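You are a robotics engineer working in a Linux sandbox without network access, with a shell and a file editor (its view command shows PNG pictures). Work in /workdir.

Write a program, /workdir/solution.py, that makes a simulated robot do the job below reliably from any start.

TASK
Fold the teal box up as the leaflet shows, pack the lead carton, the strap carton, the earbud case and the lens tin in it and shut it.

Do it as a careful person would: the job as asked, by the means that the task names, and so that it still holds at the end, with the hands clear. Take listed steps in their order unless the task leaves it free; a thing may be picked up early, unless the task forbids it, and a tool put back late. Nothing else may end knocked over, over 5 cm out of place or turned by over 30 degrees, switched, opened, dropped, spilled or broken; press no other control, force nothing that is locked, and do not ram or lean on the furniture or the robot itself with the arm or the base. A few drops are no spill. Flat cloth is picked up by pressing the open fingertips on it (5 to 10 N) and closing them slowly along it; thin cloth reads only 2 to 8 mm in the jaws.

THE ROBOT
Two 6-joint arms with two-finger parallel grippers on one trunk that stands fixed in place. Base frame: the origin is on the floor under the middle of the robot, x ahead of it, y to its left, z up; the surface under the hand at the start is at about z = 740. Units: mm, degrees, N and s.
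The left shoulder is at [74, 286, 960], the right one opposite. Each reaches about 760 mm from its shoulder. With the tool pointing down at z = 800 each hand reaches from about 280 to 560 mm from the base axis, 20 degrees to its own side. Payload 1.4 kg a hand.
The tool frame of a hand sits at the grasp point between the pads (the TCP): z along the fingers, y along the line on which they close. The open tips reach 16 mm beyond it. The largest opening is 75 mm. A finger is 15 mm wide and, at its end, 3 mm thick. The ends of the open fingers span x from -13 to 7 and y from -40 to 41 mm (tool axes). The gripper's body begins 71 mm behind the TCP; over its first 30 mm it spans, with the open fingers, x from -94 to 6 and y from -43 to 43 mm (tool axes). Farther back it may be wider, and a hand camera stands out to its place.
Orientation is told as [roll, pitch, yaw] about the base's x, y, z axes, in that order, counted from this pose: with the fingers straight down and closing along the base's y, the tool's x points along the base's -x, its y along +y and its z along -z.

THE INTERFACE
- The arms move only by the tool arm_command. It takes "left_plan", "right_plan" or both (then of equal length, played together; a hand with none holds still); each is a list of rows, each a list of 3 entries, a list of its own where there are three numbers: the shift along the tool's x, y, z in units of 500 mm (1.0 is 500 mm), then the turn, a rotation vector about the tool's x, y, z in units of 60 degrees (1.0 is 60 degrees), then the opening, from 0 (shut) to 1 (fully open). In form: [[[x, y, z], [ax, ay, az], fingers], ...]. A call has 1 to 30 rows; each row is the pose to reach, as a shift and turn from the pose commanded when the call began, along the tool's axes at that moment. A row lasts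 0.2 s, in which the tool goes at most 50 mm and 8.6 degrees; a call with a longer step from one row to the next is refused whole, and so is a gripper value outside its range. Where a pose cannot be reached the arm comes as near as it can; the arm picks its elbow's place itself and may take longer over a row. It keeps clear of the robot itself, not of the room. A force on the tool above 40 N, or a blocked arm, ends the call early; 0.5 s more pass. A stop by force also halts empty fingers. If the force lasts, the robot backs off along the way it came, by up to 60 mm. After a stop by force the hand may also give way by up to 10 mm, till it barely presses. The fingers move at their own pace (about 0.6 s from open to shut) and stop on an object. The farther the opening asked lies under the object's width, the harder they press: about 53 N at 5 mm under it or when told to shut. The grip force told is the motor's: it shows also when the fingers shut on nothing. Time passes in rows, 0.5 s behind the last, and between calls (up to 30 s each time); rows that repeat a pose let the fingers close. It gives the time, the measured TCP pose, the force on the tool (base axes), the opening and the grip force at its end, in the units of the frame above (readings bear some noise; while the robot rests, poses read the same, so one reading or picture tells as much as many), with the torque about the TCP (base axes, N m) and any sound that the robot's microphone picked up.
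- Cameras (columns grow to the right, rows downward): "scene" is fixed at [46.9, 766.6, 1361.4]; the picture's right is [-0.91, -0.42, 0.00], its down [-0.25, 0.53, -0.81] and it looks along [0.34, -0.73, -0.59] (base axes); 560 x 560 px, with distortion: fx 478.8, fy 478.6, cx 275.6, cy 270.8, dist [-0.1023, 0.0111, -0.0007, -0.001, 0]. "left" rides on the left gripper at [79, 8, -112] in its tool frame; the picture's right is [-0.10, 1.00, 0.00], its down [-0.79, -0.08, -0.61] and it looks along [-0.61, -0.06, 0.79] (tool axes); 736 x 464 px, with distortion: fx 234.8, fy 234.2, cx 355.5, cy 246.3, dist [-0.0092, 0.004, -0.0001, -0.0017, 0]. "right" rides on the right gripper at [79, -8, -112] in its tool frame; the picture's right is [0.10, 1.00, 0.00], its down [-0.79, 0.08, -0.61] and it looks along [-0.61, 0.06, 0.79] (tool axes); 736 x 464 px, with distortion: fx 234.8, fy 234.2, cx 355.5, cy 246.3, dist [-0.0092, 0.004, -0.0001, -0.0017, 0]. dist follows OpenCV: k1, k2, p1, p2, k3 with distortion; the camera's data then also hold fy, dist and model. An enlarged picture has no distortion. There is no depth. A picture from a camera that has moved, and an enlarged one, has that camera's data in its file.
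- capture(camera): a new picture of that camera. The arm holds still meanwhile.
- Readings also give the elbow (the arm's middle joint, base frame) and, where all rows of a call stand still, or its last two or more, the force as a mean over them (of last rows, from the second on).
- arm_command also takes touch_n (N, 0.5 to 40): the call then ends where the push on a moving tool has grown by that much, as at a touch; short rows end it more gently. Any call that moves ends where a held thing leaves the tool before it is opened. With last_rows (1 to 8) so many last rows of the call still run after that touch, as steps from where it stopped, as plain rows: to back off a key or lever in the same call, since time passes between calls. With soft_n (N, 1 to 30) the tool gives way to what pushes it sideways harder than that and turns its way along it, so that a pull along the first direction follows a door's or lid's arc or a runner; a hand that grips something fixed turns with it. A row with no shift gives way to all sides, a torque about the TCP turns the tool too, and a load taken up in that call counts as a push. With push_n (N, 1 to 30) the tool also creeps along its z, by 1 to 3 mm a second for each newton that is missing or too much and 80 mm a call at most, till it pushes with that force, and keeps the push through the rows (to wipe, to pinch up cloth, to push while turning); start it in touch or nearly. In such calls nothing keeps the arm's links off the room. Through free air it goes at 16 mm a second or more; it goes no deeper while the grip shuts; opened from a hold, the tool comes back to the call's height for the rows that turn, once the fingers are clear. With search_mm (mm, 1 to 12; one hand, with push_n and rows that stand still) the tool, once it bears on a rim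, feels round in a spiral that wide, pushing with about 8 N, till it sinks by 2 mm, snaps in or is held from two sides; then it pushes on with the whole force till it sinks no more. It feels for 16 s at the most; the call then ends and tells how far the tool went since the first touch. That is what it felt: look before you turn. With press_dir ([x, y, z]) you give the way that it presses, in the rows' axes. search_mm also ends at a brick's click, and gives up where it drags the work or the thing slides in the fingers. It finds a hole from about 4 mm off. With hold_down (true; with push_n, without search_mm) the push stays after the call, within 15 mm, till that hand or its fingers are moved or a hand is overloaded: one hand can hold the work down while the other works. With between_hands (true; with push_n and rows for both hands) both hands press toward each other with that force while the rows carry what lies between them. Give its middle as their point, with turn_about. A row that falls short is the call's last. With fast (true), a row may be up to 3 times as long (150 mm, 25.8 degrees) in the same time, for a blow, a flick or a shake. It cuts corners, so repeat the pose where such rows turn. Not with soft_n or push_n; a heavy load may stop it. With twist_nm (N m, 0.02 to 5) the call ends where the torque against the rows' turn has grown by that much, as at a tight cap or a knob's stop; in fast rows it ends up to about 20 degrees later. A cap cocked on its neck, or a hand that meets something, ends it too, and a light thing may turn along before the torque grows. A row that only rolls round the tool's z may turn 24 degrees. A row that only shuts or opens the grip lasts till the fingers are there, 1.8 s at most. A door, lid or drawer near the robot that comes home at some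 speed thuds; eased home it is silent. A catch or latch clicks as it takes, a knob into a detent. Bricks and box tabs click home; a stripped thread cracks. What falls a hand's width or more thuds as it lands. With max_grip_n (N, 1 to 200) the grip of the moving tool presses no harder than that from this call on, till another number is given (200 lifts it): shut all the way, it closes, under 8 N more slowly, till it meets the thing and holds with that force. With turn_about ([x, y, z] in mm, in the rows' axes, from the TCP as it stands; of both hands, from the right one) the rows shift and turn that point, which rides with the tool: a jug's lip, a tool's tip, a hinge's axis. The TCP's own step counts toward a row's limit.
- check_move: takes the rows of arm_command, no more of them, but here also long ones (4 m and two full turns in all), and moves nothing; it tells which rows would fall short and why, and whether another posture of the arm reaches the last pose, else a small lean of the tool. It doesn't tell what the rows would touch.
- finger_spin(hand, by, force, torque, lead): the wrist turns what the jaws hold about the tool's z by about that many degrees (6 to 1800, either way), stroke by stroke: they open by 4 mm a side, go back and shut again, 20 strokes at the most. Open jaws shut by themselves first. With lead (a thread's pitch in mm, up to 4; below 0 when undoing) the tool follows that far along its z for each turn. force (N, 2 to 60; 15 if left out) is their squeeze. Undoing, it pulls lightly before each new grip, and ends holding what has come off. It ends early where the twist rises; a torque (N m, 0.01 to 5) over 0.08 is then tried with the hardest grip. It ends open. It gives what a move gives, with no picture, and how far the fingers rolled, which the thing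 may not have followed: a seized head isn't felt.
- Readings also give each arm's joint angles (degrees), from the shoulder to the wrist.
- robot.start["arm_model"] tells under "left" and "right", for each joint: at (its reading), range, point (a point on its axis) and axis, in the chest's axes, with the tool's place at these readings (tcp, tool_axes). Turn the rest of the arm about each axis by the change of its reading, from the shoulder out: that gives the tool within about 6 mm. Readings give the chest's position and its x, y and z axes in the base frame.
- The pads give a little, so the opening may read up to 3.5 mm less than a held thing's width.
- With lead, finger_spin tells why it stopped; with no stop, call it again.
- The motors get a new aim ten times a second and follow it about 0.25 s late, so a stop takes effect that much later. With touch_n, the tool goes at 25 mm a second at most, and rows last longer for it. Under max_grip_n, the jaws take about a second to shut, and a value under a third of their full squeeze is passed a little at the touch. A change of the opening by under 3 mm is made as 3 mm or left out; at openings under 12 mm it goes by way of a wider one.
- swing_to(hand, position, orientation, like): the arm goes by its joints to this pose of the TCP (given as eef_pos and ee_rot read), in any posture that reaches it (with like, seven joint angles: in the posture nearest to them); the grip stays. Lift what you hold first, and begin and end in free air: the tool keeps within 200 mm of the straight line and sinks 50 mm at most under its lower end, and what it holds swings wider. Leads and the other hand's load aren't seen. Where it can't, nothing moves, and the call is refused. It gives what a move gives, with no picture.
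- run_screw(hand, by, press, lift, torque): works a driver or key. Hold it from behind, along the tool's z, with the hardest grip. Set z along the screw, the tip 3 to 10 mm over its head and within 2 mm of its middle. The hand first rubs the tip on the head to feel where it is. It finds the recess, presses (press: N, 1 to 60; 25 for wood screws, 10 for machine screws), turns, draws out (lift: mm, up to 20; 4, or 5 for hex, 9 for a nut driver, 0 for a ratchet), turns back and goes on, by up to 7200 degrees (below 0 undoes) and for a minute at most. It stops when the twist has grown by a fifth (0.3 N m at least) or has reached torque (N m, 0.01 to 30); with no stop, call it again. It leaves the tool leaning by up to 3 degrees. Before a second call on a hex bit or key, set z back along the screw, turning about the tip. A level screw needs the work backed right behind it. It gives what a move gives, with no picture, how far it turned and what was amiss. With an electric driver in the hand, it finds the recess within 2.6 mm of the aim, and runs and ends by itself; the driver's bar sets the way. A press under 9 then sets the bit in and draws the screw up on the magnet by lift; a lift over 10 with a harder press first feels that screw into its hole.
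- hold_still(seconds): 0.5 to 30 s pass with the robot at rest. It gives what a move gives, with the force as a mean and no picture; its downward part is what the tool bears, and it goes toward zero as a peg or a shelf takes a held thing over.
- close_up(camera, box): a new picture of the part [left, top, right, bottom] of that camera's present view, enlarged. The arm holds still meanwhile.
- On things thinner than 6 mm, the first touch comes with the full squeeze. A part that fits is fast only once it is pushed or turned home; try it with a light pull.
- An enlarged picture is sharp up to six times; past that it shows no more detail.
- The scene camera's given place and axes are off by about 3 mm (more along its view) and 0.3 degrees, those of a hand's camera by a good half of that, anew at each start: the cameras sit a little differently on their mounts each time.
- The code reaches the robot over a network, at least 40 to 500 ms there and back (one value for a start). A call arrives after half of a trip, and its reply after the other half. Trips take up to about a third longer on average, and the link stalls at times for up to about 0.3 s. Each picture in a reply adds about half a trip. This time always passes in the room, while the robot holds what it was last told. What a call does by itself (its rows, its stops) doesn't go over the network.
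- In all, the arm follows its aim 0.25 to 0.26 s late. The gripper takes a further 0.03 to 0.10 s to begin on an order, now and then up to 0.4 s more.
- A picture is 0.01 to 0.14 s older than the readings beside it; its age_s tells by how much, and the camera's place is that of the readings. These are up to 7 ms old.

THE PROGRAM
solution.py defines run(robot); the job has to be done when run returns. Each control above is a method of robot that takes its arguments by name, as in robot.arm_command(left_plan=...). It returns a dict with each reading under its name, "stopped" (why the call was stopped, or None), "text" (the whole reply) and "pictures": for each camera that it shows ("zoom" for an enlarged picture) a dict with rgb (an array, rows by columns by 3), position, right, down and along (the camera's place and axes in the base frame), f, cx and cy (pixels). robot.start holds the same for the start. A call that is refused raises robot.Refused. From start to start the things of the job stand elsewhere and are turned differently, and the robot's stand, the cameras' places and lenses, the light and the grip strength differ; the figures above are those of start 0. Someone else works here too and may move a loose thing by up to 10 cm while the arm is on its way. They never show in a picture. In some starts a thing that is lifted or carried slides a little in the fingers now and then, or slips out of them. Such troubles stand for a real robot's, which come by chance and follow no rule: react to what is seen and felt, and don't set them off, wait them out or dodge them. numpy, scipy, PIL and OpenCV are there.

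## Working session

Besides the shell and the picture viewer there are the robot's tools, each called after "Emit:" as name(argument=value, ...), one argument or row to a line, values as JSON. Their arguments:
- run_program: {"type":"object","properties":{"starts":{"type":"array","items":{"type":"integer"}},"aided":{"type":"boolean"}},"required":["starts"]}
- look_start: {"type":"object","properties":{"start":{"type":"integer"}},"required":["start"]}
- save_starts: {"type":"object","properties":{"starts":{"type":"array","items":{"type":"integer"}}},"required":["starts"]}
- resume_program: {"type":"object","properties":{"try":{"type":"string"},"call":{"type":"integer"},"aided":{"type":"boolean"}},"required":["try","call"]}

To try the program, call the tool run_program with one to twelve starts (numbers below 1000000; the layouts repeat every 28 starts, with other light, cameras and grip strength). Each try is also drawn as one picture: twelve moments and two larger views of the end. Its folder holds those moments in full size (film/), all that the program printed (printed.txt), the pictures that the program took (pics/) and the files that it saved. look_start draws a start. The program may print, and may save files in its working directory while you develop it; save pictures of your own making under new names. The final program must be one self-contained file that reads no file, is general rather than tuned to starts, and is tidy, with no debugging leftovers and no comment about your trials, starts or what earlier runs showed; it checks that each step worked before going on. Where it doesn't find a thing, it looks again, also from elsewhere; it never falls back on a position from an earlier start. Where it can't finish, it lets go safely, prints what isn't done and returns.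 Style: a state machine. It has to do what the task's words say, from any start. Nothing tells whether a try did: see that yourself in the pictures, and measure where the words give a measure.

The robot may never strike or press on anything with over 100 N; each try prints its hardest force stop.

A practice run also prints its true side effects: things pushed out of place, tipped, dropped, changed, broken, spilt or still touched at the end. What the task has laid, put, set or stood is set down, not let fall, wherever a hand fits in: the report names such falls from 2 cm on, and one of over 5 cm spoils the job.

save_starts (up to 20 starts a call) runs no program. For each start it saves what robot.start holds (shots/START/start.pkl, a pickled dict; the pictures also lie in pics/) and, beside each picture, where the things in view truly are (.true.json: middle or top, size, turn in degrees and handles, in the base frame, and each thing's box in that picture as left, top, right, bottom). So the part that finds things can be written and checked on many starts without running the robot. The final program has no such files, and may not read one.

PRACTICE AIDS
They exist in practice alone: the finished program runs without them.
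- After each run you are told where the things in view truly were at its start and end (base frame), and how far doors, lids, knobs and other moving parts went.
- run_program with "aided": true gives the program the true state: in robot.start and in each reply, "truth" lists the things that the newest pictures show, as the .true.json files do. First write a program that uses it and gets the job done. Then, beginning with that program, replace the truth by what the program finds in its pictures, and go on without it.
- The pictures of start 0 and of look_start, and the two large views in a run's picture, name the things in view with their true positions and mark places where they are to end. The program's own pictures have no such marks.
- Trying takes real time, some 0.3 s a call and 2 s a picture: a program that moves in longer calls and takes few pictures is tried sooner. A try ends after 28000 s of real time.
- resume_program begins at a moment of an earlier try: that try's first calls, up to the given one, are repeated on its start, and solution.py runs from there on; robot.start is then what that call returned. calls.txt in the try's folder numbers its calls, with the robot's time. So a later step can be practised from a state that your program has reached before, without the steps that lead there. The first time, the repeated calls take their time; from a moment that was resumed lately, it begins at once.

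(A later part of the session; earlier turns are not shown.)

```bash
cd /workdir; ls; wc -l src/*.py dev/*.py; cat src/a_geom.py src/b_arms.py
```

```text
dev
pics
runs
shots
solution.py
src
start0
tmp
    99 src/a_geom.py
   240 src/b_arms.py
   260 src/c_sight.py
   155 src/d_bench.py
   168 src/e_folds.py
    15 dev/e1.py
    13 dev/e10.py
    17 dev/e11.py
    27 dev/e12.py
    51 dev/e13.py
    21 dev/e14.py
    23 dev/e15.py
    26 dev/e16.py
    18 dev/e17.py
    23 dev/e18.py
    28 dev/e19.py
    10 dev/e2.py
    14 dev/e20.py
    34 dev/e21.py
    46 dev/e22.py
    34 dev/e23.py
    18 dev/e3.py
    12 dev/e4.py
    17 dev/e5.py
    15 dev/e6.py
    15 dev/e7.py
    22 dev/e8.py
    22 dev/e9.py
    50 dev/fit0.py
    88 dev/harness.py
   104 dev/lib0.py
    69 dev/lib1.py
     7 dev/load.py
     6 dev/mk.py
     2 dev/model0.py
    23 dev/p1.py
    22 dev/p2.py
    22 dev/p3.py
    20 dev/p4.py
    16 dev/rect.py
    16 dev/sheet.py
    17 dev/sum.py
    17 dev/t1.py
    24 dev/t10.py
     8 dev/t11.py
    30 dev/t12.py
    19 dev/t2.py
    11 dev/t3.py
    15 dev/t4.py
    23 dev/t5.py
    13 dev/t6.py
    24 dev/t7.py
    23 dev/t8.py
    13 dev/t9.py
    15 dev/top.py
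    11 dev/tops.py
  2151 total
from collections import namedtuple
from itertools import product

import cv2
import numpy as np
from scipy.ndimage import map_coordinates
from scipy.spatial.transform import Rotation

TABLE_Z = 740.0
U, V, W = np.eye(3)
ZERO = np.zeros(3)
TOOL_DOWN = np.diag([-1.0, 1.0, -1.0])
HANDS = ("left", "right")


class Trouble(Exception):
    """A step cannot be done or did not work."""


# ---------------------------------------------------------------- geometry

def vec(*values):
    return np.array(values, float)


def unit(a):
    return a / np.linalg.norm(a)


def sin(deg):
    return np.sin(np.radians(deg))


def cos(deg):
    return np.cos(np.radians(deg))


def wrap(deg, period=360.0):
    return (deg + period / 2) % period - period / 2


def from_rotvec(deg):
    return cv2.Rodrigues(np.radians(np.asarray(deg, float)))[0]


def to_rotvec(R):
    return np.degrees(Rotation.from_matrix(R).as_rotvec())


def turn(axis, deg):
    return from_rotvec(unit(np.asarray(axis, float)) * deg)


def heading(direction):
    return np.degrees(np.arctan2(direction[1], direction[0]))


def tool(yaw, pitch=0.0, roll=0.0):
    """Tool axes for the angles in which the robot reads its orientation."""
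    return turn(W, yaw) @ turn(V, pitch) @ turn(U, roll) @ TOOL_DOWN


class Frame:
    """A rigid placement: local coordinates to outer ones."""

    def __init__(self, R=np.eye(3), t=ZERO):
        self.R, self.t = np.array(R, float), np.array(t, float)

    def __call__(self, points):
        return np.asarray(points, float) @ self.R.T + self.t

    def __matmul__(self, other):
        return Frame(self.R @ other.R, self(other.t))

    def inverse(self):
        return Frame(self.R.T, -self.R.T @ self.t)

    @staticmethod
    def about(point, R):
        return Frame(R, point - R @ point)

    @staticmethod
    def on_table(x, y, yaw):
        return Frame(turn(W, yaw), (x, y, TABLE_Z))

    @property
    def yaw(self):
        return heading(self.R[:, 0])


def apart(a, b):
    """Distance and angle between two frames."""
    return np.linalg.norm(b.t - a.t), np.linalg.norm(to_rotvec(b.R @ a.R.T))


def between(a, b, share):
    return Frame(from_rotvec(share * to_rotvec(b.R @ a.R.T)) @ a.R, a.t + share * (b.t - a.t))


# -------------------------------------------------------------------- arms

JOINTS = [0, 1, 3, 4, 5, 6]                       # the readings that belong to moving joints
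JOINT_PLAY = vec(0.27, 1.05, 0.8, 0.78, 0.78, 0.75)  # degrees by which friction holds a joint back
JOINT_SAG = vec(0.0, 0.1, 0.17, 0.05, 0.1, 0.0)
JOINT_STIFFNESS = vec(80, 80, 80, 11, 11, 11)     # N m / rad
STRAIGHT_ELBOW = 30.0
SPARE = vec(5, 5, 26, 6, 6, 6)                    # joint travel that a plan leaves unused
MOST_BEND = vec(105, 23)                          # mm and degrees by which a command may lead the tool
TIP = 16.0                                        # fingertips beyond the TCP
OPEN = 75.0

# A way point: the middle between the fingertips, the tool axes, the opening, the force that the
# hand is to exert and its point of attack seen from that middle. None keeps the last value.
At = namedtuple("At", "tip R gap push lever", defaults=(None, None, None, None, ZERO))


class Chain:
    """Kinematics of one arm, from the model that the robot tells."""

    def __init__(self, model, chest):
        self.zero = np.array(model["at"])[JOINTS]
        self.low, self.high = np.array(model["range"], float)[JOINTS].T
        self.low[2] = STRAIGHT_ELBOW
        self.points = chest(np.array(model["point"])[JOINTS])
        self.axes = np.array([unit(chest.R @ a) for a in np.array(model["axis"])[JOINTS]])
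        axes = Rotation.from_matrix(np.array(model["tool_axes"]).T).as_matrix()
        self.tcp = chest @ Frame(axes, model["tcp"])

    def forward(self, q):
        """The TCP's frame, and each joint's point and axis."""
        R, t, points, axes = np.eye(3), ZERO, [], []
        for point, axis, angle in zip(self.points, self.axes, q - self.zero):
            points.append(R @ point + t)
            axes.append(R @ axis)
            Q = from_rotvec(axis * angle)
            R, t = R @ Q, t + R @ (point - Q @ point)
        return Frame(R, t) @ self.tcp, np.array(points), np.array(axes)

    def inverse(self, goal, q, margin=1.0):
        """Joint angles near q for a TCP frame, and how far they miss it."""
        for _ in range(30):
            tcp, points, axes = self.forward(q)
            miss = np.r_[goal.t - tcp.t, np.radians(to_rotvec(goal.R @ tcp.R.T)) * 200]
            if np.linalg.norm(miss) < 0.1:
                break
            J = np.vstack([np.cross(axes, tcp.t - points).T, axes.T * 200])
            step = np.degrees(np.linalg.solve(J.T @ J + 25 * np.eye(6), J.T @ miss))
            q = np.clip(q + step * min(1, 20 / np.abs(step).max()), self.low + margin, self.high - np.minimum(margin, 6))
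        return q, np.linalg.norm(miss)

    def solve(self, goal, margin=1.0):
        """Like inverse, from the usual elbow-up posture."""
        shoulder = self.points[0]
        bearing = heading(goal.t - shoulder)
        roll = wrap(heading(goal.R[:, 1]) - 90 - bearing)
        mirror = np.sign(shoulder[1])
        return self.inverse(goal, vec(-mirror * bearing, 40, 95, 35, 90, np.clip(mirror * roll, -110, 110)), margin)


class Arm:
    """One arm: what it is meant to do, what it was told, and what it reads."""

    def __init__(self, name, reading):
        self.name = name
        chest = Frame(np.array(reading["chest axes"]).T, reading["chest position"])
        self.chain = Chain(reading["arm_model"][name], chest)
        self.error = Frame()        # base frame to this arm's own idea of it
        self.gap = OPEN
        self.read(reading)
        self.start_over()

    def read(self, reading):
        roll, pitch, yaw = reading[self.name + "_ee_rot"]
        self.tcp = Frame(tool(yaw, pitch, roll), reading[self.name + "_eef_pos"])
        self.joints = np.array(reading[self.name + "_joint angles"])[JOINTS]
        self.force = np.array(reading[self.name + "_wrist_force"])
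        self.opening = reading[self.name + "_finger_gap"]
        self.squeeze = reading[self.name + "_finger_force"]

    def start_over(self):
        self.told, self.aim = self.tcp, self.joints
        self.sense, self.trim, self.load = np.zeros(6), np.zeros(6), np.zeros(6)

    def tip_in(self, frame, tcp=None):
        """The frame of the fingertips' middle, as measured, in the given frame."""
        return (self.error @ frame).inverse() @ (tcp or self.tcp) @ Frame(t=W * TIP)

    def aim_in(self, frame):
        return self.tip_in(frame, self.chain.forward(self.aim)[0])

    def tcp_for(self, frame, tip, R):
        return self.error @ frame @ Frame(R, tip - TIP * R[:, 2])

    def row(self, q, load, gap):
        """The pose to tell so that the soft, sticky joints come to q and exert the load."""
        self.sense = np.clip(self.sense + (q - self.aim) / 0.12, -1, 1)
        self.aim, self.load, self.gap = q, load, gap
        tcp, points, axes = self.chain.forward(q)
        torque = np.cross(axes, (tcp(W * TIP) - points) / 1000) @ load[:3] + axes @ load[3:]
        bend = np.degrees(torque / JOINT_STIFFNESS)
        bend /= max(1.0, *(apart(tcp, self.chain.forward(q + bend)[0]) / MOST_BEND))
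        told = q + JOINT_PLAY * self.sense - JOINT_SAG + self.trim + bend
        return self.chain.forward(np.clip(told, self.chain.low + 0.5, self.chain.high - 0.5))[0], gap

    def stations(self, frame, way):
        """Fingertip frame, load and opening: now and at each way point."""
        result = [(self.aim_in(frame), self.load, self.gap)]
        for at in way:
            now, load, gap = result[-1]
            if at.push is not None:
                load = np.r_[frame.R @ at.push, frame.R @ np.cross(at.lever, at.push) / 1000]
            result.append((Frame(now.R if at.R is None else at.R, now.t if at.tip is None else at.tip),
                           load, gap if at.gap is None else at.gap))
        return result

    def along(self, frame, stations, counts):
        """Joint angles, loads and openings for straight lines between the stations."""
        q, steps = self.aim, []
        for (now, load, gap), (goal, new_load, new_gap), count in zip(stations, stations[1:], counts):
            for s in np.arange(1, count + 1) / count:
                tip = between(now, goal, s)
                q, miss = self.chain.inverse(self.tcp_for(frame, tip.t, tip.R), q)
                if miss > 6:
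                    raise Trouble(f"the {self.name} hand cannot reach {frame(tip.t).round()}")
                steps.append((q, load + s * (new_load - load), gap + s * (new_gap - gap) if new_gap else 0.0))
        return steps

    def reaches(self, frame, way):
        """Whether all way points are in reach with some joint travel to spare."""
        return all(self.chain.solve(self.tcp_for(frame, at.tip, at.R), SPARE)[1] < 1 for at in way)

    def across(self, frame, at):
        """The same for a swing by the joints, through free air."""
        goal = self.tcp_for(frame, at.tip, at.R)
        q, miss = self.chain.solve(goal)
        if miss > 6:
            raise Trouble(f"the {self.name} hand cannot reach {goal.t.round()}")
        count = int(np.ceil(max(np.abs(q - self.aim) / vec(4, 4, 4, 6, 6, 7)) + 1e-6))
        gap = self.gap if at.gap is None else at.gap
        return [(self.aim + s * (q - self.aim), np.zeros(6), gap) for s in np.arange(1, count + 1) / count]


class Arms:
    """Sends the motions of both arms and takes their pictures."""

    def __init__(self, robot):
        self.robot = robot
        self.left, self.right = (Arm(name, robot.start) for name in HANDS)

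    def call(self, control, **arguments):
        reply = getattr(self.robot, control)(**arguments)
        if "left_eef_pos" in reply:
            self.left.read(reply)
            self.right.read(reply)
        return reply

    def move(self, frame, ways, speed=20.0, spin=6.0, **options):
        """Lead the arms of the dict through their way points, in step; speeds are per row."""
        stations = {arm: arm.stations(frame, way) for arm, way in ways.items()}
        counts = np.ones(max(map(len, ways.values())), int)
        for own in stations.values():
            for k, ((now, load, _), (goal, new_load, _)) in enumerate(zip(own, own[1:])):
                shift, swing = apart(now, goal)
                rows = max(shift / speed, swing / spin, np.linalg.norm((new_load - load)[:3]) / 5)
                counts[k] = max(counts[k], np.ceil(rows - 1e-3))
        self.play({arm: arm.along(frame, own, counts) for arm, own in stations.items()}, **options)

    def swing(self, frame, goals):
        self.play({arm: arm.across(frame, at) for arm, at in goals.items()})

    def settle(self, arm):
        """Take out what the joints' friction has left of a move."""
        miss = arm.aim - arm.joints
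        off = np.abs(miss) > vec(0.12, 0.12, 0.15, 0.35, 0.35, 0.6)
        if off.any():
            onward = off & (miss * arm.sense > 0.9 * np.abs(miss))
            arm.trim = np.where(onward, miss, 0.0)
            arm.sense = np.where(off, np.sign(miss), arm.sense)
            self.play({arm: [(arm.aim, arm.load, arm.gap)] * 2})
            arm.trim = np.zeros(6)

    def insist(self, arm, most):
        """Push on, by so many newtons at most, till the fingertips are where they are meant to be."""
        aim, points, axes = arm.chain.forward(arm.aim)
        levers = np.cross(axes, aim(W * TIP) - points)
        give = levers.T @ (levers / JOINT_STIFFNESS[:, None]) / 1000
        more = np.linalg.solve(give, aim(W * TIP) - arm.tcp(W * TIP))
        more /= max(1.0, np.linalg.norm(more) / most)
        self.play({arm: [(arm.aim, arm.load + np.r_[more, ZERO], arm.gap)] * 2})

    def play(self, steps, **options):
        rows = self.short_rows({arm: [arm.row(*step) for step in own] for arm, own in self.eased(steps).items()})
        for first in range(0, len(rows), 30):
            part, plans = rows[first:first + 30], {}
            for arm in steps:
                back = arm.told.inverse()
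                plans[arm.name + "_plan"] = [[(back(pose.t) / 500).tolist(), (to_rotvec(back.R @ pose.R) / 60).tolist(),
                                              float(np.clip(gap / OPEN, 0, 1))]
                                             for pose, gap in (row[arm] for row in part)]
                arm.told = part[-1][arm][0]
            reply = self.call("arm_command", **plans, **options)
            if reply["stopped"] or "out of reach" in reply["text"]:
                for arm in steps:
                    arm.start_over()
                why = [line for line in reply["text"].splitlines() if "out of reach" in line]
                raise Trouble(f"a move ended early: {reply['stopped'] or why[0]}")

    @staticmethod
    def eased(steps):
        """The steps, divided where a stretched arm would move its joints fast under a load."""
        last, result = {arm: (arm.aim, arm.load) for arm in steps}, {arm: [] for arm in steps}
        for k in range(max(map(len, steps.values()))):
            goal = {arm: own[min(k, len(own) - 1)] for arm, own in steps.items()}
            count = 1 + int(max(np.abs(q - last[arm][0])[1:3].max() / np.interp(q[2], (60, 100), (1.0, 3.5))
                                * (np.linalg.norm(load[:3]) > 8) for arm, (q, load, _) in goal.items()))
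            for arm, (q, load, gap) in goal.items():
                result[arm] += [(q + s * (last[arm][0] - q), load + s * (last[arm][1] - load), gap)
                                for s in np.arange(count)[::-1] / count]
                last[arm] = q, load
        return result

    @staticmethod
    def short_rows(poses):
        """Rows for all arms together, none longer than the robot takes them."""
        last, rows = {arm: arm.told for arm in poses}, []
        for k in range(max(map(len, poses.values()))):
            goal = {arm: own[min(k, len(own) - 1)] for arm, own in poses.items()}
            count = int(np.max([vec(*apart(last[arm], goal[arm][0])) / (48, 8.4) for arm in poses])) + 1
            rows += [{arm: (between(last[arm], pose, s), gap) for arm, (pose, gap) in goal.items()}
                     for s in np.arange(1, count + 1) / count]
            last = {arm: pose for arm, (pose, _) in goal.items()}
        return rows

    def picture(self, camera, box=None):
        if box is None:
            return Picture(self.call("capture", camera=camera)["pictures"][camera])
        return Picture(self.call("close_up", camera=camera, box=[float(b) for b in box])["pictures"]["zoom"])
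```

```bash
cd /workdir; cat src/c_sight.py
```

```text
# ----------------------------------------------------------------- pictures

class Picture:
    """A picture with its camera."""

    def __init__(self, data):
        self.rgb = data["rgb"]
        self.height, self.width = self.rgb.shape[:2]
        self.camera = Frame(np.array([data["right"], data["down"], data["along"]]).T, data["position"])
        self.focal = vec(data["f"], data.get("fy", data["f"]))
        self.centre = vec(data["cx"], data["cy"])
        self.dist = np.array(data.get("dist", np.zeros(5)), float)
        smooth = cv2.GaussianBlur(self.rgb.astype(np.float32), (0, 0), 0.6)
        self.teal = (smooth[..., 1:].mean(-1) - smooth[..., 0]) / (smooth.mean(-1) + 12)

    def project(self, points):
        local = (np.asarray(points, float) - self.camera.t) @ self.camera.R
        depth = np.maximum(local[..., 2], 1.0)
        x, y = local[..., 0] / depth, local[..., 1] / depth
        k1, k2, p1, p2, k3 = self.dist
        r2 = x * x + y * y
        k = 1 + k1 * r2 + k2 * r2 ** 2 + k3 * r2 ** 3
        bent = np.stack([x * k + 2 * p1 * x * y + p2 * (r2 + 2 * x * x),
                         y * k + p1 * (r2 + 2 * y * y) + 2 * p2 * x * y], -1)
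        return np.where((r2 < 4)[..., None], bent * self.focal + self.centre, -1e4)

    def rays(self, pixels):
        K = np.array([[self.focal[0], 0, self.centre[0]], [0, self.focal[1], self.centre[1]], [0, 0, 1]])
        flat = cv2.undistortPoints(np.asarray(pixels, float).reshape(-1, 1, 2), K, self.dist)[:, 0]
        return np.c_[flat, np.ones(len(flat))] @ self.camera.R.T

    def holds(self, pixels, border=3):
        x, y = pixels[..., 0], pixels[..., 1]
        return (x > border) & (x < self.width - border) & (y > border) & (y < self.height - border)

    @staticmethod
    def sample(image, pixels):
        return map_coordinates(image, [pixels[..., 1], pixels[..., 0]], order=1, mode="nearest")


# ------------------------------------------------------------------ the box
# Box frame: u across the blank, v towards the lid, w up from the table; origin under the
# middle of the bottom. Panels are given as they lie in the flat blank.

CARD = 2.7


class Panel:
    def __init__(self, parent, hinge, outward, outline, creases, holes=()):
        self.parent, self.outward = parent, outward
        self.hinge = vec(*hinge, CARD / 2)
        self.axis = np.cross(outward, W)
        self.outline = np.array(outline, float)
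        self.length = ((self.outline - hinge) @ outward[:2]).max()
        rim = np.array(self.rim_of(self.outline, creases, 1)
                       + [point for hole in holes for point in self.rim_of(np.array(hole), (), -1)])
        self.rim, self.normals, self.on_crease = rim[:, :3], rim[:, 3:6], rim[:, 6] > 0
        self.corner = self.outline.min(0) - 2
        self.mask = np.zeros(((self.outline.max(0) - self.corner + 2) * 2).astype(int)[::-1], np.uint8)
        cv2.fillPoly(self.mask, [np.round((np.array(line) - self.corner) * 2).astype(np.int32)
                                 for line in (outline, *holes)], 1)

    @staticmethod
    def rim_of(line, creases, side):
        ends = np.roll(line, -1, 0)
        side = side * np.sign((line[:, 0] * ends[:, 1] - line[:, 1] * ends[:, 0]).sum())
        rim = []
        for index, (a, b) in enumerate(zip(line, ends)):
            size = np.linalg.norm(b - a)
            along = (b - a) / size
            rim += [(*(a + along * s), CARD / 2, side * along[1], -side * along[0], 0, index in creases)
                    for s in np.arange(2.5, size - 2.5, 4.0)]
        return rim

    def covers(self, points):
        cell = np.round((points[..., :2] - self.corner) * 2).astype(int)
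        return self.mask[np.clip(cell[..., 1], 0, self.mask.shape[0] - 1),
                         np.clip(cell[..., 0], 0, self.mask.shape[1] - 1)] > 0


def blank_panels():
    def both(half):
        return half + [(-u, v) for u, v in half[::-1]]

    slots = [[(s * 34.7, -73.5), (s * 71.3, -73.5), (s * 71.3, -69), (s * 34.7, -69)] for s in (-1, 1)]
    panels = {
        "bottom": Panel(None, (0, 0), V, both([(96.6, -76.7), (96.6, 76.6)]), (0, 1, 2, 3), slots),
        "front": Panel("bottom", (0, -76.7), -V, both([(97, -76.7), (97, -129.7)]), (1, 3)),
        "top": Panel("front", (0, -129.7), -V, both([(93.2, -129.7), (93.2, -136.3)]), (1, 3)),
        "inner": Panel("top", (0, -136.3), -V, both([(93, -136.3), (90.3, -187.5), (70, -187.5), (68, -190.5),
                                                    (37, -190.5), (35.5, -187.5)]), (11,)),
        "back": Panel("bottom", (0, 76.6), V, both([(96, 76.6), (96, 129.7)]), (1, 3)),
        "lid": Panel("back", (0, 129.7), V, both([(92.3, 129.7), (92.3, 272.6)]), (0, 1, 2, 3)),
        "flap": Panel("lid", (0, 272.6), V, both([(86.5, 272.6), (75, 314.5)]), (3,)),
    }
    wing = [(92.3, 135), (98, 136.5), (108.5, 141), (118.5, 151), (127.5, 165), (136.3, 183), (136.3, 245.7),
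            (92.3, 263)]
    ear = [(98.7, 73.3), (146.7, 73.3), (146.7, 114), (136.8, 132.6), (98.7, 132.6)]
    for s, side in ((-1, "left"), (1, "right")):
        panels[f"{side} side"] = Panel("bottom", (s * 96.6, 0), s * U, [
            (s * 96.6, -73.3), (s * 148.5, -73.3), (s * 148.5, 73.3), (s * 96.6, 73.3)], (0, 2, 3))
        panels[f"{side} wing"] = Panel("lid", (s * 92.3, 210), s * U, [(s * u, v) for u, v in wing], (7,))
        for e, end in ((-1, "front"), (1, "back")):
            panels[f"{side} {end} ear"] = Panel(f"{side} side", (s * 122, e * 73.3), e * V,
                                                [(s * u, e * v) for u, v in ear], (0,))
    return panels


PANELS = blank_panels()
HINGES = [name for name in PANELS if name != "bottom"]
RIM_PANEL = np.concatenate([[k] * len(p.rim) for k, p in enumerate(PANELS.values())])
RIM_CREASE = np.concatenate([p.on_crease for p in PANELS.values()])


def panel_frames(pose, angles):
    """For each panel, where its points in the flat blank have got to."""
    frames = {"bottom": pose}
    for name in HINGES:
        panel = PANELS[name]
        frames[name] = frames[panel.parent] @ Frame.about(panel.hinge, turn(panel.axis, angles[name]))
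    return frames


def card_in_the_way(frames, eye, points):
    """Per panel and point: where the ray from the eye meets the panel, 1 being the point itself."""
    hits = np.full((len(PANELS), len(points)), np.inf)
    for k, (name, panel) in enumerate(PANELS.items()):
        back = frames[name].inverse()
        start = back(eye)
        ray = back(points) - start
        share = (CARD / 2 - start[2]) / np.where(np.abs(ray[:, 2]) < 1e-6, 1e-6, ray[:, 2])
        met = (share > 0) & (share < 50)
        met[met] = panel.covers(start + share[met, None] * ray[met])
        hits[k, met] = share[met]
    return hits


Rim = namedtuple("Rim", "points pixels across panel")


def visible_rim(picture, frames):
    """The points of the card's rim at which the picture should change from teal to something else."""
    eye = picture.camera.t
    points, normals, faces = [], [], []
    for name, panel in PANELS.items():
        frame = frames[name]
        face = frame.R[:, 2] * np.sign((eye - frame(panel.hinge)) @ frame.R[:, 2])
        points.append(frame(panel.rim) + face * CARD / 2)
        normals.append(panel.normals @ frame.R.T)
        faces.append(np.tile(face, (len(panel.rim), 1)))
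    points, normals, faces = map(np.concatenate, (points, normals, faces))
    sight = eye - points
    distance = np.linalg.norm(sight, axis=1)
    sight /= distance[:, None]
    pixels = picture.project(points)
    tangent = picture.project(points + np.cross(faces, normals)) - pixels
    across = tangent[:, ::-1] * (1, -1) / (np.linalg.norm(tangent, axis=1)[:, None] + 1e-9)
    stretch = ((picture.project(points + normals) - pixels) * across).sum(1)
    across *= np.sign(stretch)[:, None]
    scale = picture.focal[0] / distance
    facing, cut = (faces * sight).sum(1), (normals * sight).sum(1)
    beyond = points + normals * np.clip(1.6 / (np.abs(stretch) + 1e-6), 1.2, 12)[:, None] - faces * CARD / 2
    hits = card_in_the_way(frames, eye, np.r_[points - normals - faces * CARD / 2, beyond])
    hits[RIM_PANEL, np.arange(len(points))] = np.inf
    hidden, behind = hits.min(0).reshape(2, -1)
    shows_cut = ~RIM_CREASE & (cut * CARD * scale > 1.2) & (behind > 1.01)
    good = picture.holds(pixels) & (hidden > 0.995) & (facing > 0.12) & (np.isinf(behind) | shows_cut)
    return Rim(points[good], pixels[good], across[good], RIM_PANEL[good])


def find_edges(picture, rim, reach):
    """For each rim point, the offset in pixels to the nearest change from teal to brown, or nan."""
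    offsets = np.arange(-reach - 3, reach + 4.01, 0.5)
    profile = picture.sample(picture.teal, rim.pixels[:, None] + rim.across[:, None] * offsets[:, None])
    drop = profile[:, 4:-8] - profile[:, 8:-4]
    before, at, after = drop[:, :-2], drop[:, 1:-1], drop[:, 2:]
    outside = np.lib.stride_tricks.sliding_window_view(profile[:, 7:-1], 7, axis=1)
    low, last = outside.min(-1), outside[..., -1]
    not_grey = (low < -0.12) | (last > low + 0.12)
    edge = (at >= before) & (at > after) & (at > 0.17) & (profile[:, 3:-11] > 0.3) & not_grey
    places = offsets[7:-7]
    nearest = np.where(edge, np.abs(places), np.inf).argmin(1)
    pick = np.arange(len(nearest)), nearest
    curve = np.minimum(before[pick] - 2 * at[pick] + after[pick], -1e-6)
    return np.where(edge[pick], places[nearest] + 0.25 * (before[pick] - after[pick]) / curve, np.nan)


def unveiled(picture, rim):
    """Which rim points are not behind the grey robot."""
    inside = picture.sample(picture.teal, rim.pixels - 2 * rim.across)
    outside = picture.sample(picture.teal, rim.pixels + 2 * rim.across)
    return (inside > 0.3) | (inside < -0.15) | (outside < -0.15)


def moved_by(name):
    """Which panels turn with a hinge."""
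    def below(panel):
        return panel is not None and (panel == name or below(PANELS[panel].parent))
    return np.array([below(panel) for panel in PANELS])


MOVED_BY = {name: moved_by(name) for name in HINGES}
Fit = namedtuple("Fit", "pose angles matched share")


def fit_box(picture, pose, angles, loose=(), ignore=(), reaches=(24, 16, 10, 6, 4, 3, 2)):
    """Fit the box's pose, and the loose hinges' angles, to the edges in a picture."""
    angles, first, total = dict(angles), dict(angles), np.zeros(6)
    ignored = np.any([MOVED_BY[name] for name in ignore] + [np.zeros(len(PANELS), bool)], 0)
    for reach in reaches:
        for _ in range(2):
            frames = panel_frames(pose, angles)
            rim = visible_rim(picture, frames)
            rim = Rim(*(part[~ignored[rim.panel]] for part in rim))
            offsets = find_edges(picture, rim, reach)
            found = ~np.isnan(offsets)
            if found.sum() < 12:
                return Fit(pose, angles, 0, 0.0)
            points, pixels, across, panel = (part[found] for part in rim)
            offsets, middle = offsets[found], points.mean(0)
            motions = [np.tile(axis, (len(points), 1)) for axis in np.eye(3)]
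            motions += [np.cross(axis, points - middle) * np.radians(1) for axis in np.eye(3)]
            for name in loose:
                frame, own = frames[name], PANELS[name]
                motions.append(np.cross(frame.R @ own.axis, points - frame(own.hinge))
                               * np.radians(1) * MOVED_BY[name][panel, None])
            J = np.array([((picture.project(points + 0.1 * m) - pixels) * across).sum(1) * 10 for m in motions]).T
            doubt = np.r_[25, 25, 6, 2, 2, 8, np.full(len(loose), 10.0)]
            prior = (reach / doubt) ** 2
            gone = np.r_[total, [angles[name] - first[name] for name in loose]]
            step = np.zeros(len(doubt))
            for _ in range(3):
                weight = 1 / (1 + ((offsets - J @ step) / (reach / 4)) ** 2)
                step = np.linalg.solve(J.T @ (J * weight[:, None]) + np.diag(prior),
                                       J.T @ (weight * offsets) - prior * gone)
            total += step[:6]
            pose = Frame(t=step[:3]) @ Frame.about(middle, from_rotvec(step[3:6])) @ pose
            for name, change in zip(loose, step[6:]):
                angles[name] += change
    matched = int((np.abs(offsets) < 1.2).sum())
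    return Fit(pose, angles, matched, matched / max(matched, unveiled(picture, rim).sum(), 1))


def agreement(picture, pose, angles, reach=3):
    """Rim points that the picture confirms, less those that it refutes."""
    rim = visible_rim(picture, panel_frames(pose, angles))
    closeness = np.nan_to_num(1 - (find_edges(picture, rim, reach) / (reach + 1)) ** 2)
    return closeness.sum() - 0.5 * ((closeness == 0) & unveiled(picture, rim)).sum()


def measure_box(picture, pose, angles, ranges):
    """Like fit_box, for hinges of which no more is known than a range of angles."""
    pose, angles = fit_box(picture, pose, angles, ignore=ranges).pose, dict(angles)
    for name, (low, high) in ranges.items():
        expected = angles[name]
        angles[name] = max(np.arange(low, high + 1, 2.0), key=lambda angle: agreement(
            picture, pose, {**angles, name: angle}) - 0.03 * abs(angle - expected))
    return fit_box(picture, pose, angles, list(ranges), reaches=(4, 3, 2))
```

```bash
cd /workdir; cat src/d_bench.py
```

```text
# ---------------------------------------------------------------- the bench

KEPT = 0.585            # share of a fold that a crease keeps
SETTING = 6.0           # seconds that it takes to set
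HOLD = 18.0             # N with which one hand holds the box down
CLEAR = 120.0           # height at which the fingertips pass over the walls
WORLD = Frame()


def leaning(camera_side, lean=0.0):
    """Fingers down, the camera on the given side, and the hand leaning to that side."""
    return tool(heading(camera_side) - 180, -lean)


def finger(tip, R, side, gap, push=ZERO):
    """The way point that puts the fingertip on the given side of the hand at tip."""
    half = R[:, 1] * np.sign(R[:, 1] @ side) * gap / 2
    return At(tip - half, R, gap, push, half)


class Bench:
    """The arms, and what is known of the box."""

    def __init__(self, robot):
        self.arms = Arms(robot)
        self.left, self.right = self.arms.left, self.arms.right
        self.box = None
        self.angles = dict.fromkeys(HINGES, 0.0)
        self.box_touched = False

    @property
    def near(self):
        """The box's side that faces the robot."""
        return -U * np.sign(self.box.R[0, 0])

    def own_side(self, arm):
        return V * np.sign(self.box.R[1, 1]) * (1 if arm is self.left else -1)

    def hands_for(self, end):
        """The arm at that end of the box, and the other one."""
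        return (self.left, self.right) if self.own_side(self.left) @ end > 0 else (self.right, self.left)

    def move(self, arm, *way, **options):
        self.arms.move(self.box, {arm: way}, **options)

    def tip(self, arm):
        return arm.aim_in(self.box).t

    def rise(self, arm, height=CLEAR):
        tip = self.tip(arm)
        above = At(tip + W * max(height - tip[2], 0), arm.aim_in(self.box).R)
        self.move(arm, At(push=ZERO), self.drawn_in(arm, above), speed=25)

    def travel(self, arm, at, height=CLEAR):
        """Up, over and down to a way point."""
        if self.tip(arm)[2] < height - 10:
            self.rise(arm, height)
        above = at._replace(tip=at.tip + W * max(height - at.tip[2], 0))
        self.arms.swing(self.box, {arm: self.drawn_in(arm, above)})
        self.move(arm, at)

    def drawn_in(self, arm, at):
        """The way point, moved towards the shoulder or away from it as far as the arm needs."""
        home = unit((self.box.inverse()(arm.chain.points[0]) - at.tip) * (1, 1, 0))
        shift = self.choose(arm, lambda shift: [at._replace(tip=at.tip + home * shift)],
                            (0, 15, -15, 30, -30, 45, -45, 60, 80, 100))
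        return at._replace(tip=at.tip + home * shift)

    def withdraw(self, arm):
        """Up, and out of the other hand's way."""
        self.rise(arm)
        side = self.own_side(arm)
        self.arms.swing(self.box, {arm: self.drawn_in(arm, At(side * 200 + W * 150, leaning(side, 20), 50.0))})

    def park(self, arm):
        if self.tip(arm)[2] < CLEAR - 10:
            self.rise(arm)
        self.arms.swing(WORLD, {arm: At(vec(290, 330 if arm is self.left else -330, 960), tool(0), OPEN)})

    def choose(self, arm, plan, options):
        """The first option for which the arm reaches all of the plan's way points."""
        for option in options:
            if arm.reaches(self.box, plan(option)):
                return option
        raise Trouble(f"the {arm.name} hand cannot reach the box there")

    def look(self, arm, ranges={}):
        """Find the box, and the angles of the hinges given, in a picture of that hand."""
        fit = measure_box(self.arms.picture(arm.name), arm.error @ self.box, self.angles, ranges)
        if fit.matched < 40 or fit.share < 0.45:
            raise Trouble(f"the {arm.name} hand does not see the box as expected")
        if self.box_touched:
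            seen = arm.error.inverse() @ fit.pose
            self.box, self.box_touched = Frame.on_table(*seen.t[:2], seen.yaw), False
        arm.error, self.angles = fit.pose @ self.box.inverse(), fit.angles
        return fit

    @staticmethod
    def check_grip(arm):
        if not 1.0 < arm.opening < 6.0:
            raise Trouble(f"the {arm.name} hand has not got the card between its pads")

    def bear_down(self, arm, at, force):
        """Press with that force where the hand stands; the readings correct the first guess."""
        self.move(arm, at._replace(push=-W * force * 0.8), speed=4)
        force = force * 0.8 + np.clip(force - arm.force[2], -8, 8)
        self.move(arm, At(push=-W * force, lever=at.lever))
        self.box_touched = True
        return force

    def hold(self, arm, spot, force=HOLD, leans=(22, 27, 32, 16, 10)):
        """Hold the box down at a spot with the shut fingers; returns the force told."""
        def way(lean):
            R = leaning(self.own_side(arm), lean)
            tip = spot + W * (CARD + 6 * sin(lean))
            return [At(tip - R[:, 2] * 90, R, 0.0), At(tip + W * 12, R, 0.0), At(tip, R, 0.0)]

        above, over, down = way(self.choose(arm, way, leans))
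        self.travel(arm, above, 100)
        self.look(arm)
        self.move(arm, over)
        self.move(arm, down, speed=4)
        return self.bear_down(arm, down, force)

    def drag(self, arm, x, y):
        """Slide the box over the table with the fingertips on its bottom."""
        force = self.hold(arm, self.own_side(arm) * 30, 16)
        start, aim = self.box, arm.aim_in(self.box)
        shift = vec(x, y, TABLE_Z) - start.t
        count = int(np.linalg.norm(shift) / 40) + 1
        for share in np.arange(1, count + 1) / count:
            self.box = Frame(start.R, start.t + share * shift)
            self.move(arm, At(aim.t, aim.R, push=start.R.T @ unit(shift) * 6 - W * force), speed=12)
            force += np.clip(16 - arm.force[2], -6, 6) * 0.7
            note("drag", arm.force, force)
        self.box = Frame(start.R, self.box(arm.tip_in(self.box).t - aim.t) * (1, 1, 0) + W * TABLE_Z)
        self.move(arm, At(aim.t, aim.R, push=ZERO))
        self.rise(arm, 90)
        self.look(arm)

    def carry(self, arm, at, goal):
        """Slide the box to a pose by a wall that the hand holds at this way point."""
        seen = self.box.inverse() @ goal
        steps = [between(WORLD, seen, share) @ Frame(at.R, at.tip) for share in np.linspace(0, 1, 7)[1:]]
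        self.move(arm, *[At(step.t, step.R, push=ZERO) for step in steps], speed=12, spin=4)
        self.box, self.box_touched = goal, True
        self.arms.settle(arm)

    def against(self, arm, way, holder, force, **options):
        """Lead one hand along the way while the holder takes up its push."""
        counter = [At(push=-W * force - 0.5 * at.push * (1, 1, 0)) for at in way]
        self.arms.move(self.box, {arm: way, holder: counter}, **options)
        self.box_touched = True
```

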